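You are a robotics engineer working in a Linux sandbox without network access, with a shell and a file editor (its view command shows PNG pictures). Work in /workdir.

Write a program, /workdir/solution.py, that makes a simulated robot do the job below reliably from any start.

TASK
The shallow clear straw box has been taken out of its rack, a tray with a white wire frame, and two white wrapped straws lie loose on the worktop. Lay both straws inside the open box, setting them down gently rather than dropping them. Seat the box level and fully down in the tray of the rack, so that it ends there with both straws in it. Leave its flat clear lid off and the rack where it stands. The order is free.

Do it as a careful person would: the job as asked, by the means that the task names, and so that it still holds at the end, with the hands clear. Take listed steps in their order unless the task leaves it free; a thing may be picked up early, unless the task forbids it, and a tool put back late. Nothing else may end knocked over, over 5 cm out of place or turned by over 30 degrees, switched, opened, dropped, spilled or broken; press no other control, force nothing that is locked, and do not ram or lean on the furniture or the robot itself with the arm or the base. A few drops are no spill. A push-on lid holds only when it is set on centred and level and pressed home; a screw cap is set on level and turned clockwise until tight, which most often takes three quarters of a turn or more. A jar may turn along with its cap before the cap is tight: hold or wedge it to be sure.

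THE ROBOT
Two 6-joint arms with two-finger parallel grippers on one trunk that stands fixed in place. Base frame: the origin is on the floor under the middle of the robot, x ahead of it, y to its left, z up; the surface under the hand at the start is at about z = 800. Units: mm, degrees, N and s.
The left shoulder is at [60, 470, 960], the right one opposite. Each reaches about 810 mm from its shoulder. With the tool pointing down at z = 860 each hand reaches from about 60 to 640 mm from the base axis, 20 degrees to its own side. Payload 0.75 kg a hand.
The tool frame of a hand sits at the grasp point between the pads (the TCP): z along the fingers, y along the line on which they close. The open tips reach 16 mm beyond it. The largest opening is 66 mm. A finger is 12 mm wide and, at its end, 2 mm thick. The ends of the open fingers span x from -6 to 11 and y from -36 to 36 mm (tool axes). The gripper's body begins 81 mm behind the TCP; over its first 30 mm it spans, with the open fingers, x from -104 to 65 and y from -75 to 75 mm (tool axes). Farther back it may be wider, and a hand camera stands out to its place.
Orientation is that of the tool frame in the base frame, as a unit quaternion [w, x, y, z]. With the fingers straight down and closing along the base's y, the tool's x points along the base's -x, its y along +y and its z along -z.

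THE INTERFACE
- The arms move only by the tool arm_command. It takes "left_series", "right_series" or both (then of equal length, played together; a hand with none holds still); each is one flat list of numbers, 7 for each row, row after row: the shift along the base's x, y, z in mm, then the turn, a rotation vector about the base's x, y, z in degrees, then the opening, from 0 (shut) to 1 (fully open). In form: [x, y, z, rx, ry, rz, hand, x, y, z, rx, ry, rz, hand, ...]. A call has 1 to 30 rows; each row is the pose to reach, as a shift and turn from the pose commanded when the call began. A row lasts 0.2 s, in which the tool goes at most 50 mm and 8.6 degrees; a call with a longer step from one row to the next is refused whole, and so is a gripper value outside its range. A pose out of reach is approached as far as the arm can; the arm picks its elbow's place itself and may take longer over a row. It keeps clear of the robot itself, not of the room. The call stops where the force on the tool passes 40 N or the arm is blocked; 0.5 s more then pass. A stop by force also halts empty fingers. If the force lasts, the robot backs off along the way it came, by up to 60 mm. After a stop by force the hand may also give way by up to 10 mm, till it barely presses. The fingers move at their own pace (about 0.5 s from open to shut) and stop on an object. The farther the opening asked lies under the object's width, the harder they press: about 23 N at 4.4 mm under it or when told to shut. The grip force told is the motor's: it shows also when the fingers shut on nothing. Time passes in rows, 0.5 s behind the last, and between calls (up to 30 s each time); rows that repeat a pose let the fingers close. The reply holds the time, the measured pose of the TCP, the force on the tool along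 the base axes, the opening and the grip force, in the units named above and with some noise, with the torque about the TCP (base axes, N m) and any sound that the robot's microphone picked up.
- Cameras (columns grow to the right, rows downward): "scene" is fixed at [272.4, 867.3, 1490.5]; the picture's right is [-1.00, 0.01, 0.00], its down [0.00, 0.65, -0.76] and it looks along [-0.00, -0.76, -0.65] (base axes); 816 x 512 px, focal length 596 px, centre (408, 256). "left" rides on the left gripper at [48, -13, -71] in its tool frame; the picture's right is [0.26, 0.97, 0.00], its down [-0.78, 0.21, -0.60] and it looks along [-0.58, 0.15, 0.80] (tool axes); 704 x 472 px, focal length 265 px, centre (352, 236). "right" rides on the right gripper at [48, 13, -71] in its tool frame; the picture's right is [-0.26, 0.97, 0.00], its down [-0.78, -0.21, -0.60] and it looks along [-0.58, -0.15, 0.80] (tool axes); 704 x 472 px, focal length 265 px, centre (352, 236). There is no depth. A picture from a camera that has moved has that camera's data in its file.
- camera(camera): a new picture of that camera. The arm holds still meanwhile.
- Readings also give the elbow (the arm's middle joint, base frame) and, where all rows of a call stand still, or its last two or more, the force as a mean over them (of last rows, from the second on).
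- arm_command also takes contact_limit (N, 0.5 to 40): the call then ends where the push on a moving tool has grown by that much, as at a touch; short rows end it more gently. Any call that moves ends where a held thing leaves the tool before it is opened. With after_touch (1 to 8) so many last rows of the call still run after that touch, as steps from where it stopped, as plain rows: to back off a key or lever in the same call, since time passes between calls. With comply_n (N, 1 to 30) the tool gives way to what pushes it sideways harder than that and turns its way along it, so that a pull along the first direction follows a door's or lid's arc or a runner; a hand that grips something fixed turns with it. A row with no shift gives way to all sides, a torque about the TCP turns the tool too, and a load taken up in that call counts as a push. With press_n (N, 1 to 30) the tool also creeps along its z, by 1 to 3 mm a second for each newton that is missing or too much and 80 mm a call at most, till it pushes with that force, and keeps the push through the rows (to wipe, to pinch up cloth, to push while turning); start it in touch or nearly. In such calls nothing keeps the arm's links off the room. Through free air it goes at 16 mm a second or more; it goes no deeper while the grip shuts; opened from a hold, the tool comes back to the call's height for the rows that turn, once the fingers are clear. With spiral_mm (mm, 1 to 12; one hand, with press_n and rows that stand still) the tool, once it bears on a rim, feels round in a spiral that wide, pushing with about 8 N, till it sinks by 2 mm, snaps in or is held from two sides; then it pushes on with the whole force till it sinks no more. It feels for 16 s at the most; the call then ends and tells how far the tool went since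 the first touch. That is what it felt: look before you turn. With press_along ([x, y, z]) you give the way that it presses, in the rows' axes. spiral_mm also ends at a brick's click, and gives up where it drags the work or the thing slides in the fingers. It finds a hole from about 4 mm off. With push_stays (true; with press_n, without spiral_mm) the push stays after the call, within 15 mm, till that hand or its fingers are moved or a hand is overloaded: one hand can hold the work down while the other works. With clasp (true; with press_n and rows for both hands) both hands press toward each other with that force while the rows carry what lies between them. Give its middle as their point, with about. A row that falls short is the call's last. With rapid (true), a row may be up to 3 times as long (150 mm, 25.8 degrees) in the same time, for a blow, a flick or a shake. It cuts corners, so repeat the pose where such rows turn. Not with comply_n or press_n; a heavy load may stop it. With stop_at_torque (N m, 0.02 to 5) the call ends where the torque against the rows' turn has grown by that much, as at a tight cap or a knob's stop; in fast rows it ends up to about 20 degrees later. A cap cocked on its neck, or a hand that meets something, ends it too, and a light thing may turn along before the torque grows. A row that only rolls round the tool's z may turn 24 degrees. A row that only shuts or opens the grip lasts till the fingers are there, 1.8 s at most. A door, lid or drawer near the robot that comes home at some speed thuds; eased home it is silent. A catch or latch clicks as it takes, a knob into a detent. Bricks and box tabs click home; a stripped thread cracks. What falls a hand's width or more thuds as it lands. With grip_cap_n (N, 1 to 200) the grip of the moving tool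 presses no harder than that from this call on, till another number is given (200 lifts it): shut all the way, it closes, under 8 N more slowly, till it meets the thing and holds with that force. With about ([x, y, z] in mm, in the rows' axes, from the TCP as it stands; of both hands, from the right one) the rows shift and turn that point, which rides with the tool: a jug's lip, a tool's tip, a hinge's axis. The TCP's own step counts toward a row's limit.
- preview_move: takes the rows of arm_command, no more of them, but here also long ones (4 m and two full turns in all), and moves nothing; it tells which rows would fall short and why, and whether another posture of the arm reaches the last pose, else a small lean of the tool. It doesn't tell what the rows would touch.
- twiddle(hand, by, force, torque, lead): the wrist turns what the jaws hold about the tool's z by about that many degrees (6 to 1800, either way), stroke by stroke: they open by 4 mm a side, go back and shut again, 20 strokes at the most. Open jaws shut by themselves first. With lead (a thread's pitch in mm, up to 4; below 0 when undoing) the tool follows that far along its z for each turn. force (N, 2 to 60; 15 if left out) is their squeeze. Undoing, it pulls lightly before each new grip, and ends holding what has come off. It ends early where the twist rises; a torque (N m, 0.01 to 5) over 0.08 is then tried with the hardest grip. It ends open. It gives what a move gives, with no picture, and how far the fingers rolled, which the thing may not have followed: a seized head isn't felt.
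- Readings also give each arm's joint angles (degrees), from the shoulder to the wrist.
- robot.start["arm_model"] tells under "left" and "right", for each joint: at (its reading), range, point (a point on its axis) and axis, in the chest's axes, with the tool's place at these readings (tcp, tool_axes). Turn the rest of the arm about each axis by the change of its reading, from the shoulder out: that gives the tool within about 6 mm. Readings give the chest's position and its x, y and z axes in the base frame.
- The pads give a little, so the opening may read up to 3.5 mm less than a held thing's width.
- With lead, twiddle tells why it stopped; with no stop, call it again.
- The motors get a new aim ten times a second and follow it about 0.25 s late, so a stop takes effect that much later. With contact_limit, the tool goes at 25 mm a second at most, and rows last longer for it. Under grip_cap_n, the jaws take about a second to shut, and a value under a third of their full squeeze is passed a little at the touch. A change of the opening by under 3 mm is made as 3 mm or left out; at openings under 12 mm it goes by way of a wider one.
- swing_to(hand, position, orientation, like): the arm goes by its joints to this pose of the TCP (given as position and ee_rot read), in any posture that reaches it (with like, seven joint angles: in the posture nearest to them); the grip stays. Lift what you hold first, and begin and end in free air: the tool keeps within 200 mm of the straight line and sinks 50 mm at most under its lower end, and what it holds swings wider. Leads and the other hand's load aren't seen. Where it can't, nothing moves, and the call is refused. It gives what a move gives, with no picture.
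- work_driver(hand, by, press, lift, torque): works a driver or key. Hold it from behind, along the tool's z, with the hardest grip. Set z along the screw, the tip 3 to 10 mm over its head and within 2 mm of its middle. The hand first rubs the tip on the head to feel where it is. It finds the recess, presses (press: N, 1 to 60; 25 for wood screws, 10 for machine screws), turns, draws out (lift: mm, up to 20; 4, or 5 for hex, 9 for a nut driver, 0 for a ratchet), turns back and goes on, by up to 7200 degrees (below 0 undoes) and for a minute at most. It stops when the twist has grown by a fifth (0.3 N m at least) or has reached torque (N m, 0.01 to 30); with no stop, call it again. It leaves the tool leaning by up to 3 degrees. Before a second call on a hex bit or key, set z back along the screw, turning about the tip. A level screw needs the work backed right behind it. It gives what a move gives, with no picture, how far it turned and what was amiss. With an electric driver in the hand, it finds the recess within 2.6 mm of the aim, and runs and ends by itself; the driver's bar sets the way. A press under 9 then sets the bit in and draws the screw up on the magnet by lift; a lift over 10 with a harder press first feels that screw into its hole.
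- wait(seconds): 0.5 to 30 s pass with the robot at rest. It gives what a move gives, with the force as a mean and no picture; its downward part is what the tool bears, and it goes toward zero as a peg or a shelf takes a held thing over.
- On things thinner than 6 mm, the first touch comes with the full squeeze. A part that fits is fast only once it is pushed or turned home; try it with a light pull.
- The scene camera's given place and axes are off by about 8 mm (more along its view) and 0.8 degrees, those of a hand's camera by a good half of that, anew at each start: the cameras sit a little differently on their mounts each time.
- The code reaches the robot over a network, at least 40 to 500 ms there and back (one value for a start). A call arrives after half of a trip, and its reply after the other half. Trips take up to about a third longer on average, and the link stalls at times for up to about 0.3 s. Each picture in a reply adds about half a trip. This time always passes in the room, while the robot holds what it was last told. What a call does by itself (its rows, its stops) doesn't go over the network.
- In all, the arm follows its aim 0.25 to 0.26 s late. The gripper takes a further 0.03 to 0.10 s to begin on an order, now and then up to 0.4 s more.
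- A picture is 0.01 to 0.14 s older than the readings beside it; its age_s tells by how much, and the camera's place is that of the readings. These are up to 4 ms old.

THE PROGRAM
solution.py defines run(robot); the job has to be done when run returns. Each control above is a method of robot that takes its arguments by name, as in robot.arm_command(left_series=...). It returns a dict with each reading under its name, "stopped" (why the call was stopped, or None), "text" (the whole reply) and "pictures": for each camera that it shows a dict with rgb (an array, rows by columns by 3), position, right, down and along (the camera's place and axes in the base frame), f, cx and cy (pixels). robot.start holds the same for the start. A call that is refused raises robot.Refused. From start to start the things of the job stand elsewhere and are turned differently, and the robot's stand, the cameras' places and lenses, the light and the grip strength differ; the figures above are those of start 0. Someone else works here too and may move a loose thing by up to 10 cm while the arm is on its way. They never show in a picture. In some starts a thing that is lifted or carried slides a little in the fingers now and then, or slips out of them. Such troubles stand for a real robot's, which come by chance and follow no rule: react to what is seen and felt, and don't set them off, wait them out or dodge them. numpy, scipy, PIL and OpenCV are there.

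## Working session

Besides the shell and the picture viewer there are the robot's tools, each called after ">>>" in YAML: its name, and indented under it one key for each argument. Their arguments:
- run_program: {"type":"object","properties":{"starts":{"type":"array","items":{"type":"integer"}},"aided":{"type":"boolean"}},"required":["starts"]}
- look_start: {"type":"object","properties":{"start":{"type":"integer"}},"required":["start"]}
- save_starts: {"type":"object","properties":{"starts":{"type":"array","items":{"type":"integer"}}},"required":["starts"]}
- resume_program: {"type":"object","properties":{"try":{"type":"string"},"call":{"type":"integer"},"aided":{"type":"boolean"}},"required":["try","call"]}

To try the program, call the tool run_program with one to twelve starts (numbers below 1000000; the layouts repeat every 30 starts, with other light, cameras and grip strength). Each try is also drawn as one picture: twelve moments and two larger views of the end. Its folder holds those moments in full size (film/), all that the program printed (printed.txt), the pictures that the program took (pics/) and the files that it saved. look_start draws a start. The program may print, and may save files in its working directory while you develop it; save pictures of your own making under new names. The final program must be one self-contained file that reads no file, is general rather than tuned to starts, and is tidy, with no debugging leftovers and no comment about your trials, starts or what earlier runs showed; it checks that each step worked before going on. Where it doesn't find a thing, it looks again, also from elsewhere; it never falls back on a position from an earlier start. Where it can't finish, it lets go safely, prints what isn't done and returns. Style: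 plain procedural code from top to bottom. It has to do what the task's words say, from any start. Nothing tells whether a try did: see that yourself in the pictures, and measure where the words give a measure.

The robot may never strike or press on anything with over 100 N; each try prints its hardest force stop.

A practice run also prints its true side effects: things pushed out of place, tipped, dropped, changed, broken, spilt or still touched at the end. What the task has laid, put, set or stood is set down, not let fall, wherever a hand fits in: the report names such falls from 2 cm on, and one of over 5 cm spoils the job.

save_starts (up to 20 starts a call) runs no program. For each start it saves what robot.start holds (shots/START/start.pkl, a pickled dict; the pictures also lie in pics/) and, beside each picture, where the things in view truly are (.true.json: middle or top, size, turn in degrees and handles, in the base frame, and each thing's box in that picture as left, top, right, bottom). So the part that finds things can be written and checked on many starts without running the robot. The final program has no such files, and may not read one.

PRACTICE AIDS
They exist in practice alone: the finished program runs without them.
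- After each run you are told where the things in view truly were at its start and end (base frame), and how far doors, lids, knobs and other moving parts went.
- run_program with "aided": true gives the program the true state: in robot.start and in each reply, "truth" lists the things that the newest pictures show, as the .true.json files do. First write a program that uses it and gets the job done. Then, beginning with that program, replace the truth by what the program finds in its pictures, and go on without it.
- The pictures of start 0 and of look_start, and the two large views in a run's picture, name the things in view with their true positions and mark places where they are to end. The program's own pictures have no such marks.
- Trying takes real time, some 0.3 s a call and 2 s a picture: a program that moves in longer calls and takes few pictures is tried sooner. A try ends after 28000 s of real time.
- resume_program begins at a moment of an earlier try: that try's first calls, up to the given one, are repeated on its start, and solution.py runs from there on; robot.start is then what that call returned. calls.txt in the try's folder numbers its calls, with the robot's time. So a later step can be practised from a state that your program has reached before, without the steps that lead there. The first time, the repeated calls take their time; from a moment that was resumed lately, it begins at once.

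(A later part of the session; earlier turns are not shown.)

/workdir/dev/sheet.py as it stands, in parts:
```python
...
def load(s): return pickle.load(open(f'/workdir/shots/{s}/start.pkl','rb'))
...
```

```bash
cd /workdir; ls; ls dev runs; wc -l dev/*.py; cat dev/vis1.py
```

```text
dev
pics
runs
shots
solution.py
start0
dev:
D.pkl
cal1.pkl
cal1.py
cal2.py
cal3.py
ex1.py
ex2.py
explore_lib.py
fing0.py
fing1.py
fing2.py
hand0.py
o.txt
sheet.py
sheet0.png
sheet1.png
sheet2.png
sheet3.png
v.png
vis0.py
vis1.py

runs:
002_start1
004_start7
005_start7
006_start12
006_start28
006_start3
006_start6
   20 dev/cal1.py
   29 dev/cal2.py
   32 dev/cal3.py
   21 dev/ex1.py
   37 dev/ex2.py
   36 dev/explore_lib.py
   13 dev/fing0.py
   30 dev/fing1.py
   32 dev/fing2.py
   28 dev/hand0.py
   25 dev/sheet.py
  150 dev/vis0.py
  122 dev/vis1.py
  575 total
import numpy as np, cv2
from scipy import ndimage
from scipy.spatial.transform import Rotation as Rot
from vis0 import rot,rz,gray,camof,project,draw,true_things,resid,bundle
STEP,RIDGE,ROD=0,1,2
BIAS=[0.]
# columns: a(3) b(3) drop(3) kind width flip slop chance
def line(a,b,kind,n,width=0.,flip=.5,slop=.4,chance=.8,drop=(0,0,0)):
    a,b=np.array(a,float),np.array(b,float)
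    return [np.r_[a+(b-a)*i/n,a+(b-a)*(i+1)/n,drop,kind,width,flip,slop,chance] for i in range(n)]
def loop(hx,hy,r,z,kind,counts,drop=(0,0),**kw):
    out=[]
    for k in range(4):
        R=rz(90*k); u,v=(hx,hy) if k%2==0 else (hy,hx)
        out+=line(R@[u,-v+r,z],R@[u,v-r,z],kind,counts[k%2],drop=R@[drop[0],0,drop[1]],**kw)
        m=np.array([u-r+r*.7071*.985,v-r+r*.7071*.985,z]);t=np.array([-.7071,.7071,0])*r*.3
        if counts[2]: out+=line(R@(m-t),R@(m+t),kind,1,drop=R@[drop[0]*.7,drop[0]*.7,drop[1]],**kw)
    return out
DIM=dict(bx=59.,by=88.,bz=40.,br=12.5,fx=-1.5,fz=-38.,tx=75.5,ty=98.5,tz=19.,tr=21.,trr=1.5,ti=-4.,tb=-17.,px=-68.4,pxt=-68.4,p1=-14.,p2=88.,p1t=-14.,p2t=88.,top=202.,k0=-66.,k1=-15.,k2=35.,k3=86.,k4=136.,kx=-4.,barx=-68.4,barx2=-68.4,top2=202.,kz=202.,kz0=202.,ke=202.,ke0=202.,sl=78.,sw=4.8,sz=4.8,sb=-3.5,sr=1.2,rp=3.,rb=3.8,rk=3.5,bias=0.)
def rod(a,b,n,r): return line(a,b,STEP,n,r,.7,.3,.65)+line(b,a,STEP,n,r,.7,.3,.65)
def models(D=DIM):
    box=loop(D['bx'],D['by'],D['br'],D['bz'],RIDGE,(6,4,1),width=0,flip=.4,slop=.35,chance=.7)
    box+=loop(60,89,D['br']+1,39.5,STEP,(4,3,0),drop=(D['fx'],D['fz']),flip=.6,slop=1.,chance=.5)
    rack=loop(D['tx'],D['ty'],D['tr'],D['tz'],STEP,(6,4,1),drop=(D['ti'],D['tb']),flip=.6,slop=.4,width=D['trr'])
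    for y in ('p1','p2'): rack+=rod([D['px'],D[y],30],[D['pxt'],D[y+'t'],190],3,D['rp'])
    rack+=rod([D['barx'],-48,D['top']],[D['barx2'],118,D['top2']],4,D['rb'])
    for j in range(5):
        e=j in(0,4);y=D['k%d'%j]
        rack+=rod([-50,y,D['ke0' if e else 'kz0']],[-13,y,D['ke' if e else 'kz']],1,D['rb' if e else 'rk'])
    a,b,z=D['sw'],D['sl'],D['sz'];kw=dict(drop=(0,0,D['sb']),flip=.4,chance=.9,width=D['sr'])
    straw=line([a,-b+3,z],[a,b-3,z],STEP,4,slop=.6,**kw)+line([-a,b-3,z],[-a,-b+3,z],STEP,4,slop=.6,**kw)+line([4,b,z],[-4,b,z],STEP,1,**kw)+line([-4,-b,z],[4,-b,z],STEP,1,**kw)
    return dict(box=np.array(box),rack=np.array(rack),straw=np.array(straw),bias=D['bias'])
def world(segs,q):
    P=segs[:,:6].reshape(-1,2,3);P=np.concatenate([P,P+segs[:,None,6:9]],1)
    return P@rz(q[2]).T+[q[0],q[1],800.]
def outer(X):
    n=np.cross(X[:,0],X[:,1]);return (n*X[:,2]).sum(1)>1e-6
def pickv(X,low,segs,bias=0):
    X=np.where(low[:,None,None],X[:,2:],X[:,:2]);n=np.cross(X[:,0],X[:,1]);n/=np.linalg.norm(n,axis=1)[:,None]
    return X+n[:,None]*(segs[:,10]+bias*(segs[:,9]==STEP)*X[:,:,2].mean(1)/400)[:,None,None]
def grain(img):
    d=cv2.GaussianBlur(img,(0,0),.9);d=np.abs(d[1:]-d[:-1]);return np.nanpercentile(d,35)*2.2*2.3
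def peaks(img,noise,a,b,segs,half,reach,P=10):
    h=.5;win=max(reach,20);pad=int(min(half.max(),40)+5)
    offs=np.arange(-win-pad,win+pad+h/2,h)
    t=b-a;ln=np.linalg.norm(t,axis=1);n=np.stack([t[:,1],-t[:,0]],1)/ln[:,None];K=12
    s=(np.arange(K)+.5)/K
    Q=(a[:,None,None]+t[:,None,None]*s[None,:,None,None]+n[:,None,None]*offs[None,None,:,None]).astype(np.float32).reshape(-1,len(offs),2)
    pr=cv2.remap(img,Q,None,cv2.INTER_LINEAR,borderMode=cv2.BORDER_CONSTANT,borderValue=np.nan).reshape(len(a),K,-1).mean(1)
    d1=ndimage.gaussian_filter1d(pr,.9/h,order=1,axis=1,truncate=3)/h*2.3
    out=np.zeros((len(a),P));gain=np.zeros((len(a),P));seen=np.zeros(len(a),bool)
    for i in range(len(a)):
        kind,flip=segs[i,9],segs[i,11]
        if kind==STEP: r=np.maximum(d1[i],-d1[i]*flip)
        else:
            w=max(half[i],1.1)
            l=np.interp(offs-w,offs,d1[i]);g=-np.interp(offs+w,offs,d1[i])
            if kind==RIDGE: r=np.maximum(l+g,-flip*(l+g))/2-.15*np.abs(l-g)
            else: r=np.sqrt(np.abs(l*g))*np.where((l>0)&(g>0),1,flip)
        r=r/(noise/np.sqrt(np.clip(ln[i]/3,1,K))+.25)
        ok=np.isfinite(r)&(np.abs(offs)<=win);seen[i]=ok[len(offs)//2-2:len(offs)//2+3].all()
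        r=np.where(ok,r,np.inf)
        k=np.nonzero((r[1:-1]>r[:-2])&(r[1:-1]>=r[2:])&ok[1:-1]&(r[1:-1]>1))[0]+1
        st=r[k];rivals=np.clip(st[None]/st[:,None],0,1)**3
        g=1/(.2/st**2+.004+(rivals.sum(1)-1)/max(ok.sum()*h,20))
        keep=np.argsort(-g*(np.abs(offs[k])<=reach))[:P];k=k[keep]
        out[i,:len(k)]=offs[k]+h*.5*(r[k-1]-r[k+1])/(r[k-1]-2*r[k]+r[k+1]);gain[i,:len(k)]=g[keep]
    return out,gain,seen
def associate(J,off,gain,mean,cov,sig,beam=400,seed=0):
    n,d=J.shape
    mu=mean[None].copy();C=cov[None].copy();sc=np.zeros(1);pick=np.full((1,n),-1)
    order=np.argsort(-np.log1p(gain.max(1))*np.random.default_rng(seed).uniform(.3,1,n))
    for i in order:
        if not gain[i].any(): continue
        CJ=C@J[i];S=CJ@J[i]+sig[i]**2;m=mu@J[i]
        e=off[i][None]-m[:,None]
        L=gain[i]*np.exp(-.5*e*e/S[:,None])/np.sqrt(2*np.pi*S)[:,None]
        L=np.c_[L,np.ones(len(L))]
        sure=S<2*sig[i]**2+.5
        L[sure]=np.where(L[sure]==L[sure].max(1,keepdims=True),L[sure].sum(1,keepdims=True),0)
        tot=(sc[:,None]+np.log(L+1e-300)).ravel()
        k=np.argsort(-tot)[:beam];k=k[tot[k]>tot[k[0]]-25]
        h,j=np.divmod(k,L.shape[1]);hit=j<off.shape[1]
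        jj=np.minimum(j,off.shape[1]-1)
        K=CJ[h]/S[h,None]*hit[:,None]
        mu=mu[h]+K*e[h,jj][:,None];C=C[h]-K[:,:,None]*CJ[h][:,None,:];sc=tot[k];pick=pick[h];pick[:,i]=np.where(hit,j,-1)
    return mu[0],C[0],sc[0],pick[0]
def fit1(p,img,noise,place,segs,x0,cov,x,rounds,seed=0):
    Ci=np.linalg.inv(cov);H=np.zeros_like(cov)
    for it in range(rounds):
        X=place(x);low=outer(X);X=pickv(X,low,segs,BIAS[0])
        ok=(X[...,2]>15).all(1);X=np.where(ok[:,None,None],X,[[0,0,1],[1,0,1]])
        uv=project(p,X);ln=np.linalg.norm(uv[:,1]-uv[:,0],axis=1)
        mid=uv.mean(1);ok&=(ln>2.5)&(np.abs(mid[:,0]-p['cx'])<p['cx']+10)&(np.abs(mid[:,1]-p['cy'])<p['cy']+10)
        idx=np.nonzero(ok)[0]
        if len(idx)==0: return None
        t=(uv[:,1]-uv[:,0])[idx];nn=np.stack([t[:,1],-t[:,0]],1)/ln[idx,None]
        J=np.stack([((project(p,pickv(place(x+.01*e),low,segs,BIAS[0])[idx]).mean(1)-mid[idx])*nn).sum(1)/.01 for e in np.eye(len(x))],1)
        Cs=np.linalg.inv(Ci+H/(400 if it==1 else 40));m0=Cs@Ci@(x0-x)
        spread=np.sqrt(np.einsum('ij,jk,ik->i',J,Cs,J))
        reach=int(np.clip(3*spread.max()+np.abs(J@m0).max()*(it==0),6,60))
        ppm=p['f']/X[idx].mean(1)[:,2]*np.sqrt(1+(((mid[idx]-[p['cx'],p['cy']])*nn).sum(1)/p['f'])**2)
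        off,gain,seen=peaks(img,noise,uv[idx,0],uv[idx,1],segs[idx],1.*ppm,reach)
        ch=segs[idx,13];gain=gain*(ch/(1-ch))[:,None]
        sg=np.sqrt(.25**2+(segs[idx,12]*ppm*np.where(low[idx],2,1))**2+(.09*spread)**2)
        mu,_,sc,pick=associate(J,off,gain,m0,Cs,sg,400 if it<2 else 60,seed)
        m=pick>=0;o=off[np.arange(len(idx)),pick][m];Jm=J[m];dx=mu
        for _ in range(4):
            ww=1/sg[m]**2/(1+((o-Jm@dx)/(2*sg[m]))**2);H=Jm.T@(Jm*ww[:,None])
            C=np.linalg.inv(Ci+H);dx=C@(Jm.T@(ww*o)+Ci@(x0-x))
        x=x+dx
    e=(off-(J@dx)[:,None])/sg[:,None]
    ev=np.zeros(len(segs));ev[idx]=seen*np.log((1-ch)*(1+(gain*np.exp(-.5*e*e)).sum(1)/(2.5*sg)))
    pts=mid[idx][m]+nn[m]*o[:,None]
    return dict(x=x,C=C,score=ev.sum()-.5*(x-x0)@Ci@(x-x0),ev=ev,idx=idx[m],pts=pts,nn=nn[m],res=o-Jm@dx,seen=idx[seen],low=low,sg=sg[m])
def fit(p,img,place,segs,x0,cov,tries=3,rounds=4):
    noise=grain(img);rng=np.random.default_rng(1);out=[]
    for k in range(tries):
        f=fit1(p,img,noise,place,segs,x0,cov,x0+(k>0)*.6*np.linalg.cholesky(cov)@rng.normal(size=len(x0)),rounds,k)
        if f: out.append(f)
    f=max(out,key=lambda f:f['score']);f['all']=[round(g['score']) for g in out]
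    return f
```

```bash
cd /workdir; cat dev/hand0.py dev/fing0.py dev/fing1.py dev/explore_lib.py dev/ex2.py dev/sheet.py; python -c "
import pickle;print(pickle.load(open('dev/D.pkl','rb')))"
```

```text
import sys; sys.path.insert(0,'dev')
from fing1 import *
FD.update({'xa': 7.5, 'xb': -1.91, 'zt': 15.65, 'ta': 2.97, 'xa2': 14.49, 'ta2': 14.46, 'xb2': -19.17, 'yb': 0.2, 'yb2': 4.75, 'xa1': 8.27})
MT={h:mount(h) for h in ('left','right')}
def calib(h,p,g=66.):
    R,c=MT[h];segs=fingers(g,FD)
    f=fit(p,np.log(gray(p['rgb'])+30)*60,lambda x:(segs[:,:6].reshape(-1,2,3)-c-x[:3])@(rot(x[3:6])@R),segs,np.zeros(6),np.diag([4,3,4,.3,.3,.3])**2,sig=.5,noise=1.5)
    return rot(f['x'][3:])@R,c+f['x'][:3]
def masked(p,mt,g):
    img=gray(p['rgb']);m=np.zeros(img.shape,np.uint8)
    for s in (1,-1):
        for P in ([[8.3,3,15.7],[-2,0,15.7],[8.3,0,15.7],[-26,6,-55],[20,24,-40],[-26,60,-55]],[[24,6,-35],[25,40,-35],[-20,6,-55],[20,6,-58],[25,52,-58],[15,8,-18],[15,20,-18]]):
            P=np.array(P,float);P[:,1]=s*(P[:,1]+g/2);X=(P-mt[1])@mt[0];X[:,2]=np.maximum(X[:,2],3)
            cv2.fillConvexPoly(m,cv2.convexHull(project(p,X).astype(np.int32)),1)
    img[cv2.dilate(m,np.ones((5,5),np.uint8))>0]=np.nan
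    return img
def handplace(W,Rt,t,mt,x):
    R=rot(x[3:6])@Rt;return (W-(t+x[:3]+R@mt[1]))@(R@mt[0])
def startviews(n=40):
    for s in range(n):
        d=load(s);T=true_things(truth(s))
        for h in ('left','right'):
            p=d['pictures'][h];yield s,h,p,d,T,calib(h,p)
def logviews(path):
    L=pickle.load(open(path,'rb'));d=L[0][1];T=true_things(d['truth']);mt={h:calib(h,d['pictures'][h]) for h in ('left','right')}
    for i,(t,r) in enumerate(L):
        for h in ('left','right'):
            if h in r['pictures']: yield i,h,r['pictures'][h],r,T,mt[h]
import sys; sys.path.insert(0,'dev')
from sheet import *
from vis0 import *
from scipy.optimize import least_squares
def toolpose(r,h):
    q=r[h+'_ee_rot'];return Rot.from_quat([q[1],q[2],q[3],q[0]]).as_matrix(),np.array(r[h+'_position'],float)
if __name__=='__main__':
  for h in ('left','right'):
    Rs=[];cs=[]
    for s in range(40):
        d=load(s);R,c=camof(d['pictures'][h]);Rt,t=toolpose(d,h);Rs.append(Rt.T@R);cs.append(Rt.T@(c-t))
    print(h,np.mean(cs,0).round(2),np.std(cs,0).round(2),'\n',np.mean(Rs,0).round(4),'\n',np.std(Rs,0).round(4))
    for s in range(8): print(cs[s].round(1),Rot.from_matrix(Rs[s]@Rs[0].T).as_rotvec(degrees=True).round(1))
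import sys; sys.path.insert(0,'dev')
from fing0 import *
def mount(h):
    s=1 if h=='left' else -1
    R=np.array([[.2562*s,-.7758,-.5766],[.9666,.2054*s,.153*s],[0,-.5966,.8026]]);u,_,vt=np.linalg.svd(R)
    return u@vt,np.array([48,-12.5*s,-70.6])
FD=dict(xa=6.,xb=-6.,zt=16.,ta=2.,xa2=20.,ta2=20.,xb2=-22.,yb=0.,yb2=0.,xa1=6.)
def fingers(g,D=FD):
    out=[]
    for s in (1,-1):
        f=lambda x,y,z:[x,s*(g/2+y),z]
        for a,b,pc in ((f(D['xa2'],D['ta2'],-14),f(D['xa1'],D['ta'],15),-5),(f(D['xa']-1,0,D['zt']),f(D['xb']+1,0,D['zt']),-2),(f(D['xb'],D['yb'],15),f(D['xb2'],D['yb2'],-35),-6)):
            out+=line(*((a,b) if s<0 else (b,a)),STEP,0,pc,-1)
    return np.array(out)
if __name__=='__main__':
    p=load(7)['pictures']['left'];R,c=mount('left')
    def bp(u,v,y,c=c):
        r=R@[(u/.9-352)/265.2,(v/.9-236)/265.2,1];return (c+r*(y-c[1])/r[1]).round(1)
    def pj(X,c): 
        Y=(np.array(X)-c)@R;return (352+265.2*Y[...,:2]/Y[...,2:]-[0,116])*.9
    pts=np.array([[6,-33,16],[-6,-33,16],[6,33,16],[-6,33,16],[6,-16.5,16],[-6,-16.5,16],[6,16.5,16],[-6,16.5,16]])
    ob=np.array([(226,139),(226,160),(396,180),(386,199),(271,150),(271,170),(357,171),(350,191)])
    s=least_squares(lambda x:(pj(pts,c+x)-ob).ravel(),np.zeros(3));print(s.x,s.fun.round(1));c2=c+s.x
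    print(bp(68,405,-33,c2),bp(430,423,33,c2),bp(163,412,-16.5,c2))
    def plane(u0,v0,u1,v1,sg,g):
        a=R@[(u0/.9-352)/265.2,(v0/.9-236)/265.2,1];b=R@[(u1/.9-352)/265.2,(v1/.9-236)/265.2,1];n=np.cross(a,b);n/=np.linalg.norm(n)
        return np.array([n[0],n[1]*sg,n[2]]),n@c2-n[1]*sg*g
    P=[plane(226,139,0,143,-1,33),plane(396,180,632,298,1,33),plane(271,150,90,177,-1,16.5),plane(357,171,470,232,1,16.5),plane(316*3-633*1+0*0+1,160,200,200,-1,0)][:4]
    for z in (15,-14):
        A=np.array([n[:2] for n,d in P]);b=np.array([d-n[2]*z for n,d in P]);print(z,np.linalg.lstsq(A,b,rcond=None)[:2])
import numpy as np, pickle, time
from scipy.spatial.transform import Rotation as Rot
LOG=[]
S={}
def keep(r,tag=''):
    if 'left_ee_rot' in r: S['r']=r
    LOG.append((tag,{**{k:v for k,v in S['r'].items() if k!='pictures'},**r}))
    return r
def pose(h):
    r=S['r'];q=r[h+'_ee_rot']
    return np.array(r[h+'_position'],float),Rot.from_quat([q[1],q[2],q[3],q[0]]).as_matrix()
def down(yaw=0,pitch=0):
    return (Rot.from_euler('z',yaw,degrees=True)*Rot.from_euler('y',180+pitch,degrees=True)).as_matrix()
def move(robot,h,p,R,op,step=40,tag='',hold=0,**kw):
    p0,R0=pose(h)
    d=np.array(p,float)-p0; w=Rot.from_matrix(R@R0.T).as_rotvec(degrees=True)
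    n=int(max(1,np.ceil(np.linalg.norm(d)/step),np.ceil(np.linalg.norm(w)/8)))
    rows=[]
    for i in list(range(1,n+1))+[n]*hold: rows+=[*(d*i/n),*(w*i/n),op]
    t=time.time()
    r=keep(robot.arm_command(**{h+'_series':[float(x) for x in rows]},**kw),tag)
    p1,R1=pose(h)
    print(tag,h,'d',d.round(1),'n',n,'err',(p1-p).round(1),Rot.from_matrix(R1@R.T).as_rotvec(degrees=True).round(1),'F',r[h+'_ft_force'],'op',r[h+'_opening'],r[h+'_grasp_force'],'stop',r['stopped'],'clk',r['clock'],'pics',list(r.get('pictures',{})),'rt %.1f'%(time.time()-t))
    return r
def shot(robot,c,tag=''):
    t=time.time()
    r=keep(robot.camera(camera=c),tag or 'shot')
    return r
def dump():
    out=[]
    for tag,r in LOG:
        r=dict(r); r['pictures']={c:{k:p[k] for k in p} for c,p in (r.get('pictures') or {}).items()}
        out.append((tag,r))
    pickle.dump(out,open('log.pkl','wb'))
def things(name):
    return [t for t in S['truth'] if t['name']==name]
def run(robot):
    keep(robot.start,'start')
    S['truth']=robot.start['truth']
    rng=np.random.default_rng(int(robot.start['left_position'][0]*10))
    b=np.array(things('clear straw box')[0]['centre']); b[2]=800
    rk=np.array([t for t in things('cup rack') if 'top' in t][0]['top']); rk[2]=800
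    def go(h,p,R,op=1):
        p0,R0=pose(h)
        if np.linalg.norm(Rot.from_matrix(R@R0.T).as_rotvec(degrees=True))>100:
            Rm=Rot.from_rotvec(Rot.from_matrix(R@R0.T).as_rotvec()/2).as_matrix()@R0
            move(robot,h,(p+p0)/2,Rm,op,tag='mid')
        move(robot,h,p,R,op,tag='look',hold=1)
    move(robot,'right',pose('right')[0]+[-30,-30,40],down(),1)
    move(robot,'right',[200,-380,1100],down(),1,tag='park')
    n=0
    while n<16:
        p=np.array([rng.uniform(200,470),rng.uniform(b[1]+60,b[1]+260),rng.uniform(880,1060)])
        aim=(b+[0,60,0]+rng.normal(size=3)*[40,40,0])-p
        yaw=np.degrees(np.arctan2(aim[1],aim[0]))-15
        if not -130<yaw<60 or np.linalg.norm(aim[:2])>1.1*(p[2]-729) or p[1]<rk[1]+270: continue
        R=down(yaw,-rng.choice([0,0,15,30]))
        if np.linalg.norm(p-R[:,2]*200-[60,470,960])>580: continue
        go('left',p,R);shot(robot,'left');n+=1
    move(robot,'left',[250,400,1100],down(),1,tag='park')
    n=0;k=0
    while n<12 and k<100000:
        k+=1
        p=np.array([rng.uniform(180,420),rng.uniform(rk[1]-330,rk[1]-240),rng.uniform(960,1100)])
        aim=(rk+rng.normal(size=3)*[40,40,0])-p
        yaw=np.degrees(np.arctan2(aim[1],aim[0]))+15
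        R=down(yaw,-rng.choice([0,15,30]))
        if np.linalg.norm(p-R[:,2]*200-[60,-470,960])>580 or np.linalg.norm((p-R[:,2]*200-[60,-470,960])[:2])<130 or yaw>120: continue
        go('right',p,R);shot(robot,'right');n+=1
    move(robot,'right',[220,-400,1100],down(45),1,tag='park')
    for dx,dy in ((-120,-60),(-140,20),(-60,-90)):
        go('right',rk+[dx,dy,275],down(30));shot(robot,'right')
    dump()
import sys, pickle, json, numpy as np
from PIL import Image, ImageDraw
def sheet(ims, cols, out, labels=None, scale=1.0):
    ims=[Image.fromarray(i) if isinstance(i,np.ndarray) else i for i in ims]
    ims=[i.resize((int(i.width*scale),int(i.height*scale)),Image.LANCZOS) if scale!=1 else i for i in ims]
    w=max(i.width for i in ims);h=max(i.height for i in ims)
    rows=(len(ims)+cols-1)//cols
    S=Image.new('RGB',(w*cols,h*rows))
    for k,i in enumerate(ims):
        S.paste(i,((k%cols)*w,(k//cols)*h))
        if labels: ImageDraw.Draw(S).text(((k%cols)*w+4,(k//cols)*h+4),str(labels[k]),fill=(255,255,0))
    S.save(out)
def load(s): return pickle.load(open(f'/workdir/shots/{s}/start.pkl','rb'))
def truth(s,c='scene'): return json.load(open(f'/workdir/shots/{s}/pics/000_{c}.true.json'))['things']
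def crop(rgb,box,pad=10,z=3):
    l,t,r,b=box; im=Image.fromarray(rgb).crop((l-pad,t-pad,r+pad,b+pad))
    return im.resize((im.width*z,im.height*z),Image.BICUBIC)
def proj(p,P):
    d=np.asarray(P,float)-p['position']; z=d@p['along']
    return np.stack([p['cx']+p['f']*(d@p['right'])/z,p['cy']+p['f']*(d@p['down'])/z],-1)
def ray(p,u,v): return p['along']+p['right']*(u-p['cx'])/p['f']+p['down']*(v-p['cy'])/p['f']
def Rz(a):
    a=np.radians(a);c,s=np.cos(a),np.sin(a);return np.array([[c,-s,0],[s,c,0],[0,0,1.]])
def rackpose(t):
    x=[x for x in t if x['name']=='cup rack' and 'top' in x][0]; return np.array([x['top'][0],x['top'][1],800.]),x['yaw']
{'bx': np.float64(58.60932092676586), 'by': np.float64(87.69818746527463), 'bz': np.float64(39.13868028081525), 'br': np.float64(11.241788522674673), 'fx': np.float64(-0.4278690021885204), 'fz': np.float64(-35.67991866423547), 'tx': np.float64(76.95393987424359), 'ty': np.float64(100.05720315071322), 'tz': np.float64(18.74390454733388), 'tr': np.float64(23.20121518831775), 'trr': np.float64(1.1740933421676472), 'ti': np.float64(-5.417327872798642), 'tb': np.float64(-15.731863656421748), 'px': np.float64(-68.97701594981407), 'pxt': np.float64(-68.86254069037686), 'p1': np.float64(-14.974809292311225), 'p2': np.float64(85.0596224963847), 'p1t': np.float64(-14.978712504517386), 'p2t': np.float64(85.39830243727702), 'top': np.float64(200.56862679881425), 'k0': np.float64(-64.31327979335792), 'k1': np.float64(-14.90209578704843), 'k2': np.float64(35.983343432701446), 'k3': np.float64(84.95353822162352), 'k4': np.float64(136.8938486166831), 'kx': -4.0, 'barx': np.float64(-68.85706295941696), 'barx2': np.float64(-68.95107861823263), 'top2': np.float64(200.57520422788897), 'kz': np.float64(199.9620546468151), 'kz0': np.float64(202.70288292802243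), 'ke': np.float64(202.63093945103216), 'ke0': np.float64(199.87428943798136), 'sl': np.float64(76.73416057842934), 'sw': np.float64(3.5233418743846827), 'sz': np.float64(4.216264262014297), 'sb': np.float64(0.49662174755438665), 'sr': np.float64(2.1133061109141424), 'rp': np.float64(3.0331061614225296), 'rb': np.float64(3.6733754843141404), 'rk': np.float64(3.2045881919465984), 'bias': np.float64(0.0630491834470181)}
```

View /workdir/start0/pics/000_scene.png

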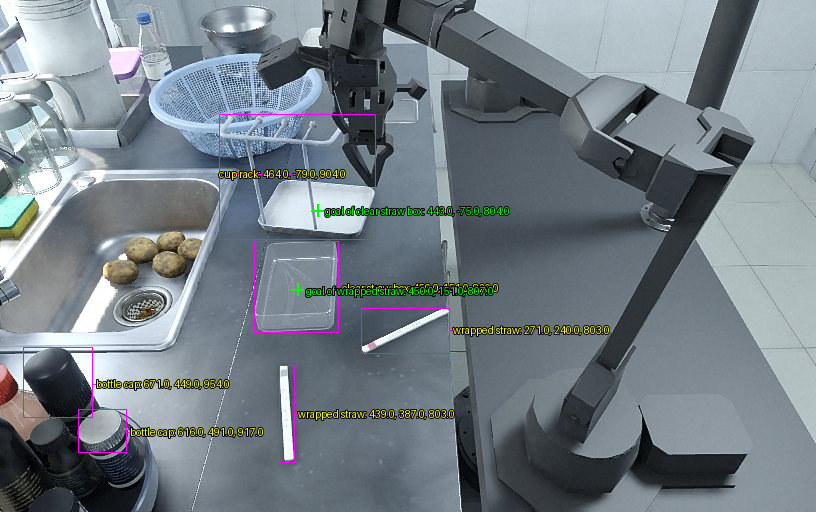

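```bash
cd /workdir; cat dev/vis0.py | head -70; cat dev/cal3.py; python - <<'E'
import sys;sys.path.insert(0,'dev')
from sheet import *
d=load(0)
import pprint
pprint.pprint(d['arm_model'],width=200)
print(d['text'])
print(list(d))
E
```

```text
"""development version of the edge fitter"""
import numpy as np, cv2
from scipy import ndimage
from scipy.spatial.transform import Rotation as Rot
STEP,RIDGE,ROD=0,1,2
def rot(v): return cv2.Rodrigues(np.radians(np.asarray(v,float)))[0]
def rz(a): return rot([0,0,a])
def line(a,b,kind,width=0.,piece=22.,sign=0.):
    a,b=np.array(a,float),np.array(b,float)
    n=-piece if piece<0 else max(1,int(round(np.linalg.norm(b-a)/piece)))
    return [np.r_[a+(b-a)*i/n,a+(b-a)*(i+1)/n,kind,width,sign] for i in range(n)]
def loop(hx,hy,r,z,kind,width=0.,sign=0.,corners=True,piece=22.):
    out=[]
    for k in range(4):
        R=rz(90*k); u,v=(hx,hy) if k%2==0 else (hy,hx)
        out+=line(R@[u,-v+r,z],R@[u,v-r,z],kind,width,piece,sign)
        if corners:
            m=np.array([u-r+r*.7071*.985,v-r+r*.7071*.985,z]);t=np.array([-.7071,.7071,0])*r*.3
            out+=line(R@(m-t),R@(m+t),kind,width,99,sign)
    return out
def gray(rgb): return (rgb.astype(np.float32)@np.float32([.33,.42,.25]))
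def camof(p): 
    R=np.stack([p['right'],p['down'],p['along']],1).astype(float); u,_,vt=np.linalg.svd(R)
    return u@vt,np.array(p['position'],float)
def project(p,X):
    return np.stack([p['cx']-.5+p['f']*X[...,0]/X[...,2],p['cy']-.5+p['f']*X[...,1]/X[...,2]],-1)
def profile(img,a,b,offs,K=9):
    t=b-a;n=np.stack([t[:,1],-t[:,0]],1)/np.linalg.norm(t,axis=1)[:,None]
    s=(np.arange(K)+.5)/K
    P=(a[:,None,None]+t[:,None,None]*s[None,:,None,None]+n[:,None,None]*offs[None,None,:,None]).astype(np.float32)
    v=cv2.remap(img,P[...,0].reshape(-1,len(offs)),P[...,1].reshape(-1,len(offs)),cv2.INTER_LINEAR,borderMode=cv2.BORDER_CONSTANT,borderValue=np.nan)
    return v.reshape(len(a),K,len(offs)).mean(1),n
def peaks(img,a,b,kind,half,sign,reach,noise=1.,P=8):
    h=.5;pad=int(half.max()+6)
    offs=np.arange(-reach-pad,reach+pad+h/2,h)
    pr,n=profile(img,a,b,offs)
    d1=ndimage.gaussian_filter1d(pr,.9/h,order=1,axis=1,truncate=3)/h*2.3
    out=np.zeros((len(a),P));st=np.zeros((len(a),P));seen=np.zeros(len(a),bool)
    for i in range(len(a)):
        if kind[i]==STEP:
            r=-d1[i]*sign[i] if sign[i] else np.abs(d1[i])
            if abs(sign[i])<1 and sign[i]: r=np.maximum(-d1[i]*np.sign(sign[i]),d1[i]*np.sign(sign[i])*(1-abs(sign[i])))
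        else:
            w=max(half[i],1.1)
            l=np.interp(offs-w,offs,d1[i]);g=np.interp(offs+w,offs,d1[i])
            if kind[i]==RIDGE: r=np.maximum((l-g)/2-.3*np.abs(l+g)/2,.5*((g-l)/2-.3*np.abs(l+g)/2))
            else: r=np.sqrt(np.abs(l*g))*np.where((l>0)&(g<0),1,.6)
        ok=np.isfinite(r)&(np.abs(offs)<=reach)
        seen[i]=ok[len(offs)//2]
        r=np.where(np.isfinite(r),r,-1)
        k=np.nonzero((r[1:-1]>r[:-2])&(r[1:-1]>=r[2:])&ok[1:-1]&ok[2:]&ok[:-2]&(r[1:-1]>noise))[0]+1
        k=k[np.argsort(-r[k])[:P]]
        out[i,:len(k)]=offs[k]+h*.5*(r[k-1]-r[k+1])/(r[k-1]-2*r[k]+r[k+1]);st[i,:len(k)]=r[k]/noise
    return out,st,n,seen
def associate(J,off,st,cov,sig,beam=400,seed=0):
    n,d=J.shape
    mu=np.zeros((1,d));C=cov[None].copy();sc=np.zeros(1);pick=np.full((1,n),-1)
    gain=np.where(st>0,np.minimum(st,12)**1.5*4,0)
    gain=gain*np.where(st>0,(st/np.maximum(st.max(1,keepdims=True),1e-9))**.3,0)
    order=np.argsort(-np.minimum(st.max(1),8)*np.random.default_rng(seed).uniform(.3,1,n))
    for i in order:
        if not st[i].any(): continue
        CJ=C@J[i];S=CJ@J[i]+sig[i]**2;m=mu@J[i]
        e=off[i][None]-m[:,None]
        L=gain[i]*np.exp(-.5*e*e/S[:,None])/np.sqrt(2*np.pi*S)[:,None]
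        L=np.c_[L,np.ones(len(L))]
        sure=S<2.5*sig[i]**2+.5
        L[sure]=np.where(L[sure]==L[sure].max(1,keepdims=True),L[sure].sum(1,keepdims=True),0)
        tot=(sc[:,None]+np.log(L+1e-300)).ravel()
        k=np.argsort(-tot)[:beam];k=k[tot[k]>tot[k[0]]-25]
import sys; sys.path.insert(0,'dev')
from hand0 import *
import vis1
from vis1 import models,world,fit,pickv,DIM
D=pickle.load(open('dev/D.pkl','rb'))
V=list(startviews())+list(logviews('runs/005_start7/log.pkl'))
def Wof(M,T,x): return np.vstack([world(M[k],q+x[6+3*j:9+3*j]) for j,(k,q) in enumerate(T)])
osd=[.35,.35,.35]*4
names=['bx','by','bz','br','fx','fz','tx','ty','tz','tr','ti','tb','px','p1','p2','top','k0','k4','barx','sl','sw','sz','sb']
names=[k for k in D if k not in('kx',)]
for rnd in range(3):
    vis1.BIAS[0]=D['bias'];M=models(D);items=[]
    def add(p,img,pl,cov,T,tag,r=None,tries=2):
        f=fit(p,img,lambda x:pl(M,x),np.vstack([M[k] for k,q in T]),np.zeros(18),cov,tries)
        items.append(dict(p=p,f=f,place=lambda M,x:pickv(pl(M,x),f['low'],np.vstack([M[k] for k,q in T]),M['bias']),x=f['x'],x0=np.zeros(18),cov=cov,tag=tag,r=r))
    for s in range(40):
        p=load(s)['pictures']['scene'];T=true_things(truth(s));R0,c0=camof(p)
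        pl=lambda M,x,T=T,R0=R0,c0=c0:(Wof(M,T,x)-c0-x[:3])@(rot(x[3:6])@R0)
        add(p,gray(p['rgb']),pl,np.diag([8,8,8,.6,.6,.6]+osd)**2,T,(s,'scene'),None,1)
    for s,h,p,r,T,mt in V:
        Rt,t=toolpose(r,h)
        pl=lambda M,x,T=T,Rt=Rt,t=t,mt=mt:handplace(Wof(M,T,x),Rt,t,mt,x)
        add(p,masked(p,mt,r[h+'_opening']),pl,np.diag([5,5,4,2.5,2.5,3]+osd)**2,T,(s,h),r)
    D,med,sd=bundle(D,names,[1.5]*len(names),items,models,iters=2)
    print({k:round(float(v),2) for k,v in D.items()},med,flush=True)
for i,v in enumerate(items):
    if i>=40 and (v['tag'][0]<4 or i>119):print(v['tag'],v['x'][:6].round(1),v['f']['all'],len(v['f']['idx']),len(v['f']['seen']),v['f']['res'].std().round(2),v['r'][v['tag'][1]+'_joint angles'])
X=np.array([v['x'][:6] for v in items]);print(X[:40].mean(0).round(1),X[:40].std(0).round(1));print(X[40:120:2].mean(0).round(1),X[40:120:2].std(0).round(1));print(X[41:120:2].mean(0).round(1),X[41:120:2].std(0).round(1))
pickle.dump(D,open('dev/D.pkl','wb'))
M=models(D)
ims=[draw(v['p'],v['place'](M,v['x']),v['f'],2,(120,0,620,330)) for v in (items[-6],items[-2],items[-1],items[-13])]
sheet(ims,2,'dev/v.png')
{'left': {'at': [37.22, -5.9, 0.0, 82.49, 0.12, 104.04, 37.11],
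          'axis': [[0.0, 0.0, -1.0], [0.6049, 0.7963, 0.0], [0.0, 0.0, 0.0], [0.6049, 0.7963, 0.0], [-0.7746, 0.5884, -0.2319], [0.6053, 0.796, -0.002], [0.01, -0.0051, 0.9999]],
          'point': [[60.0, 470.0, -48.1], [60.0, 470.0, 0.0], [60.0, 470.0, 0.0], [82.6, 452.8, 304.5], [237.5, 335.1, 350.9], [315.0, 276.3, 374.1], [313.9, 276.8, 269.4]],
          'range': [[-175.0, 175.0], [-104.0, 70.0], [0.0, 0.0], [2.0, 178.0], [-175.0, 175.0], [-105.0, 126.0], [-175.0, 175.0]],
          'slides': [False, False, False, False, False, False, False],
          'tcp': [313.1, 277.3, 174.4],
          'tool_axes': [[-1.0, 0.0017, 0.0092], [0.0017, 1.0, 0.0051], [-0.0092, 0.0051, -0.9999]]},
 'right': {'at': [57.24, 53.19, 0.0, 10.76, 0.03, 116.59, 57.14],
           'axis': [[0.0, 0.0, 1.0], [-0.841, 0.5411, 0.0], [0.0, 0.0, 0.0], [-0.841, 0.5411, 0.0], [0.4862, 0.7556, 0.439], [-0.8411, 0.5409, 0.0005], [-0.0056, -0.0078, -1.0]],
           'point': [[60.0, -470.0, -48.1], [60.0, -470.0, 0.0], [60.0, -470.0, 0.0], [209.3, -238.0, 132.1], [306.5, -86.9, 219.9], [355.1, -11.3, 263.8], [354.5, -12.1, 159.0]],
           'range': [[-175.0, 175.0], [-104.0, 70.0], [0.0, 0.0], [2.0, 178.0], [-175.0, 175.0], [-105.0, 126.0], [-175.0, 175.0]],
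           'slides': [False, False, False, False, False, False, False],
           'tcp': [354.1, -12.9, 64.0],
           'tool_axes': [[-1.0, -0.0012, 0.0049], [-0.0013, 1.0, -0.0078], [-0.0049, -0.0078, -1.0]]}}
clock: 0.0
left_position: [313.1, 277.2, 1134.4]
left_ee_rot: [-0.004, 0.001, 1.0, 0.003]
left_ft_force: [0.7, -0.3, 0.6]
left_wrist_torque: [-0.01, 0.06, 0.0]
left_opening: 66.0
left_grasp_force: 0.0
left_joint angles: [37.2, -5.9, 0.0, 82.5, 0.1, 104.0, 37.1]
left_elbow: [83.0, 453.0, 1264.8]
right_position: [354.1, -13.0, 1023.9]
right_ee_rot: [-0.002, -0.001, 1.0, -0.004]
right_ft_force: [0.4, -0.2, 0.3]
right_wrist_torque: [-0.01, 0.02, 0.02]
right_opening: 66.0
right_grasp_force: 0.1
right_joint angles: [57.2, 53.2, 0.0, 10.8, 0.0, 116.6, 57.1]
right_elbow: [208.9, -238.0, 1092.0]
chest position: [0.0, 0.1, 960.0]
chest axes: [[1.0, -0.0002, 0.0], [0.0002, 1.0, 0.0], [0.0, 0.0, 1.0]]
['stopped', 'text', 'clock', 'left_position', 'left_ee_rot', 'left_ft_force', 'left_wrist_torque', 'left_opening', 'left_grasp_force', 'left_joint angles', 'left_elbow', 'right_position', 'right_ee_rot', 'right_ft_force', 'right_wrist_torque', 'right_opening', 'right_grasp_force', 'right_joint angles', 'right_elbow', 'chest position', 'chest axes', 'pictures', 'arm_model']
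```

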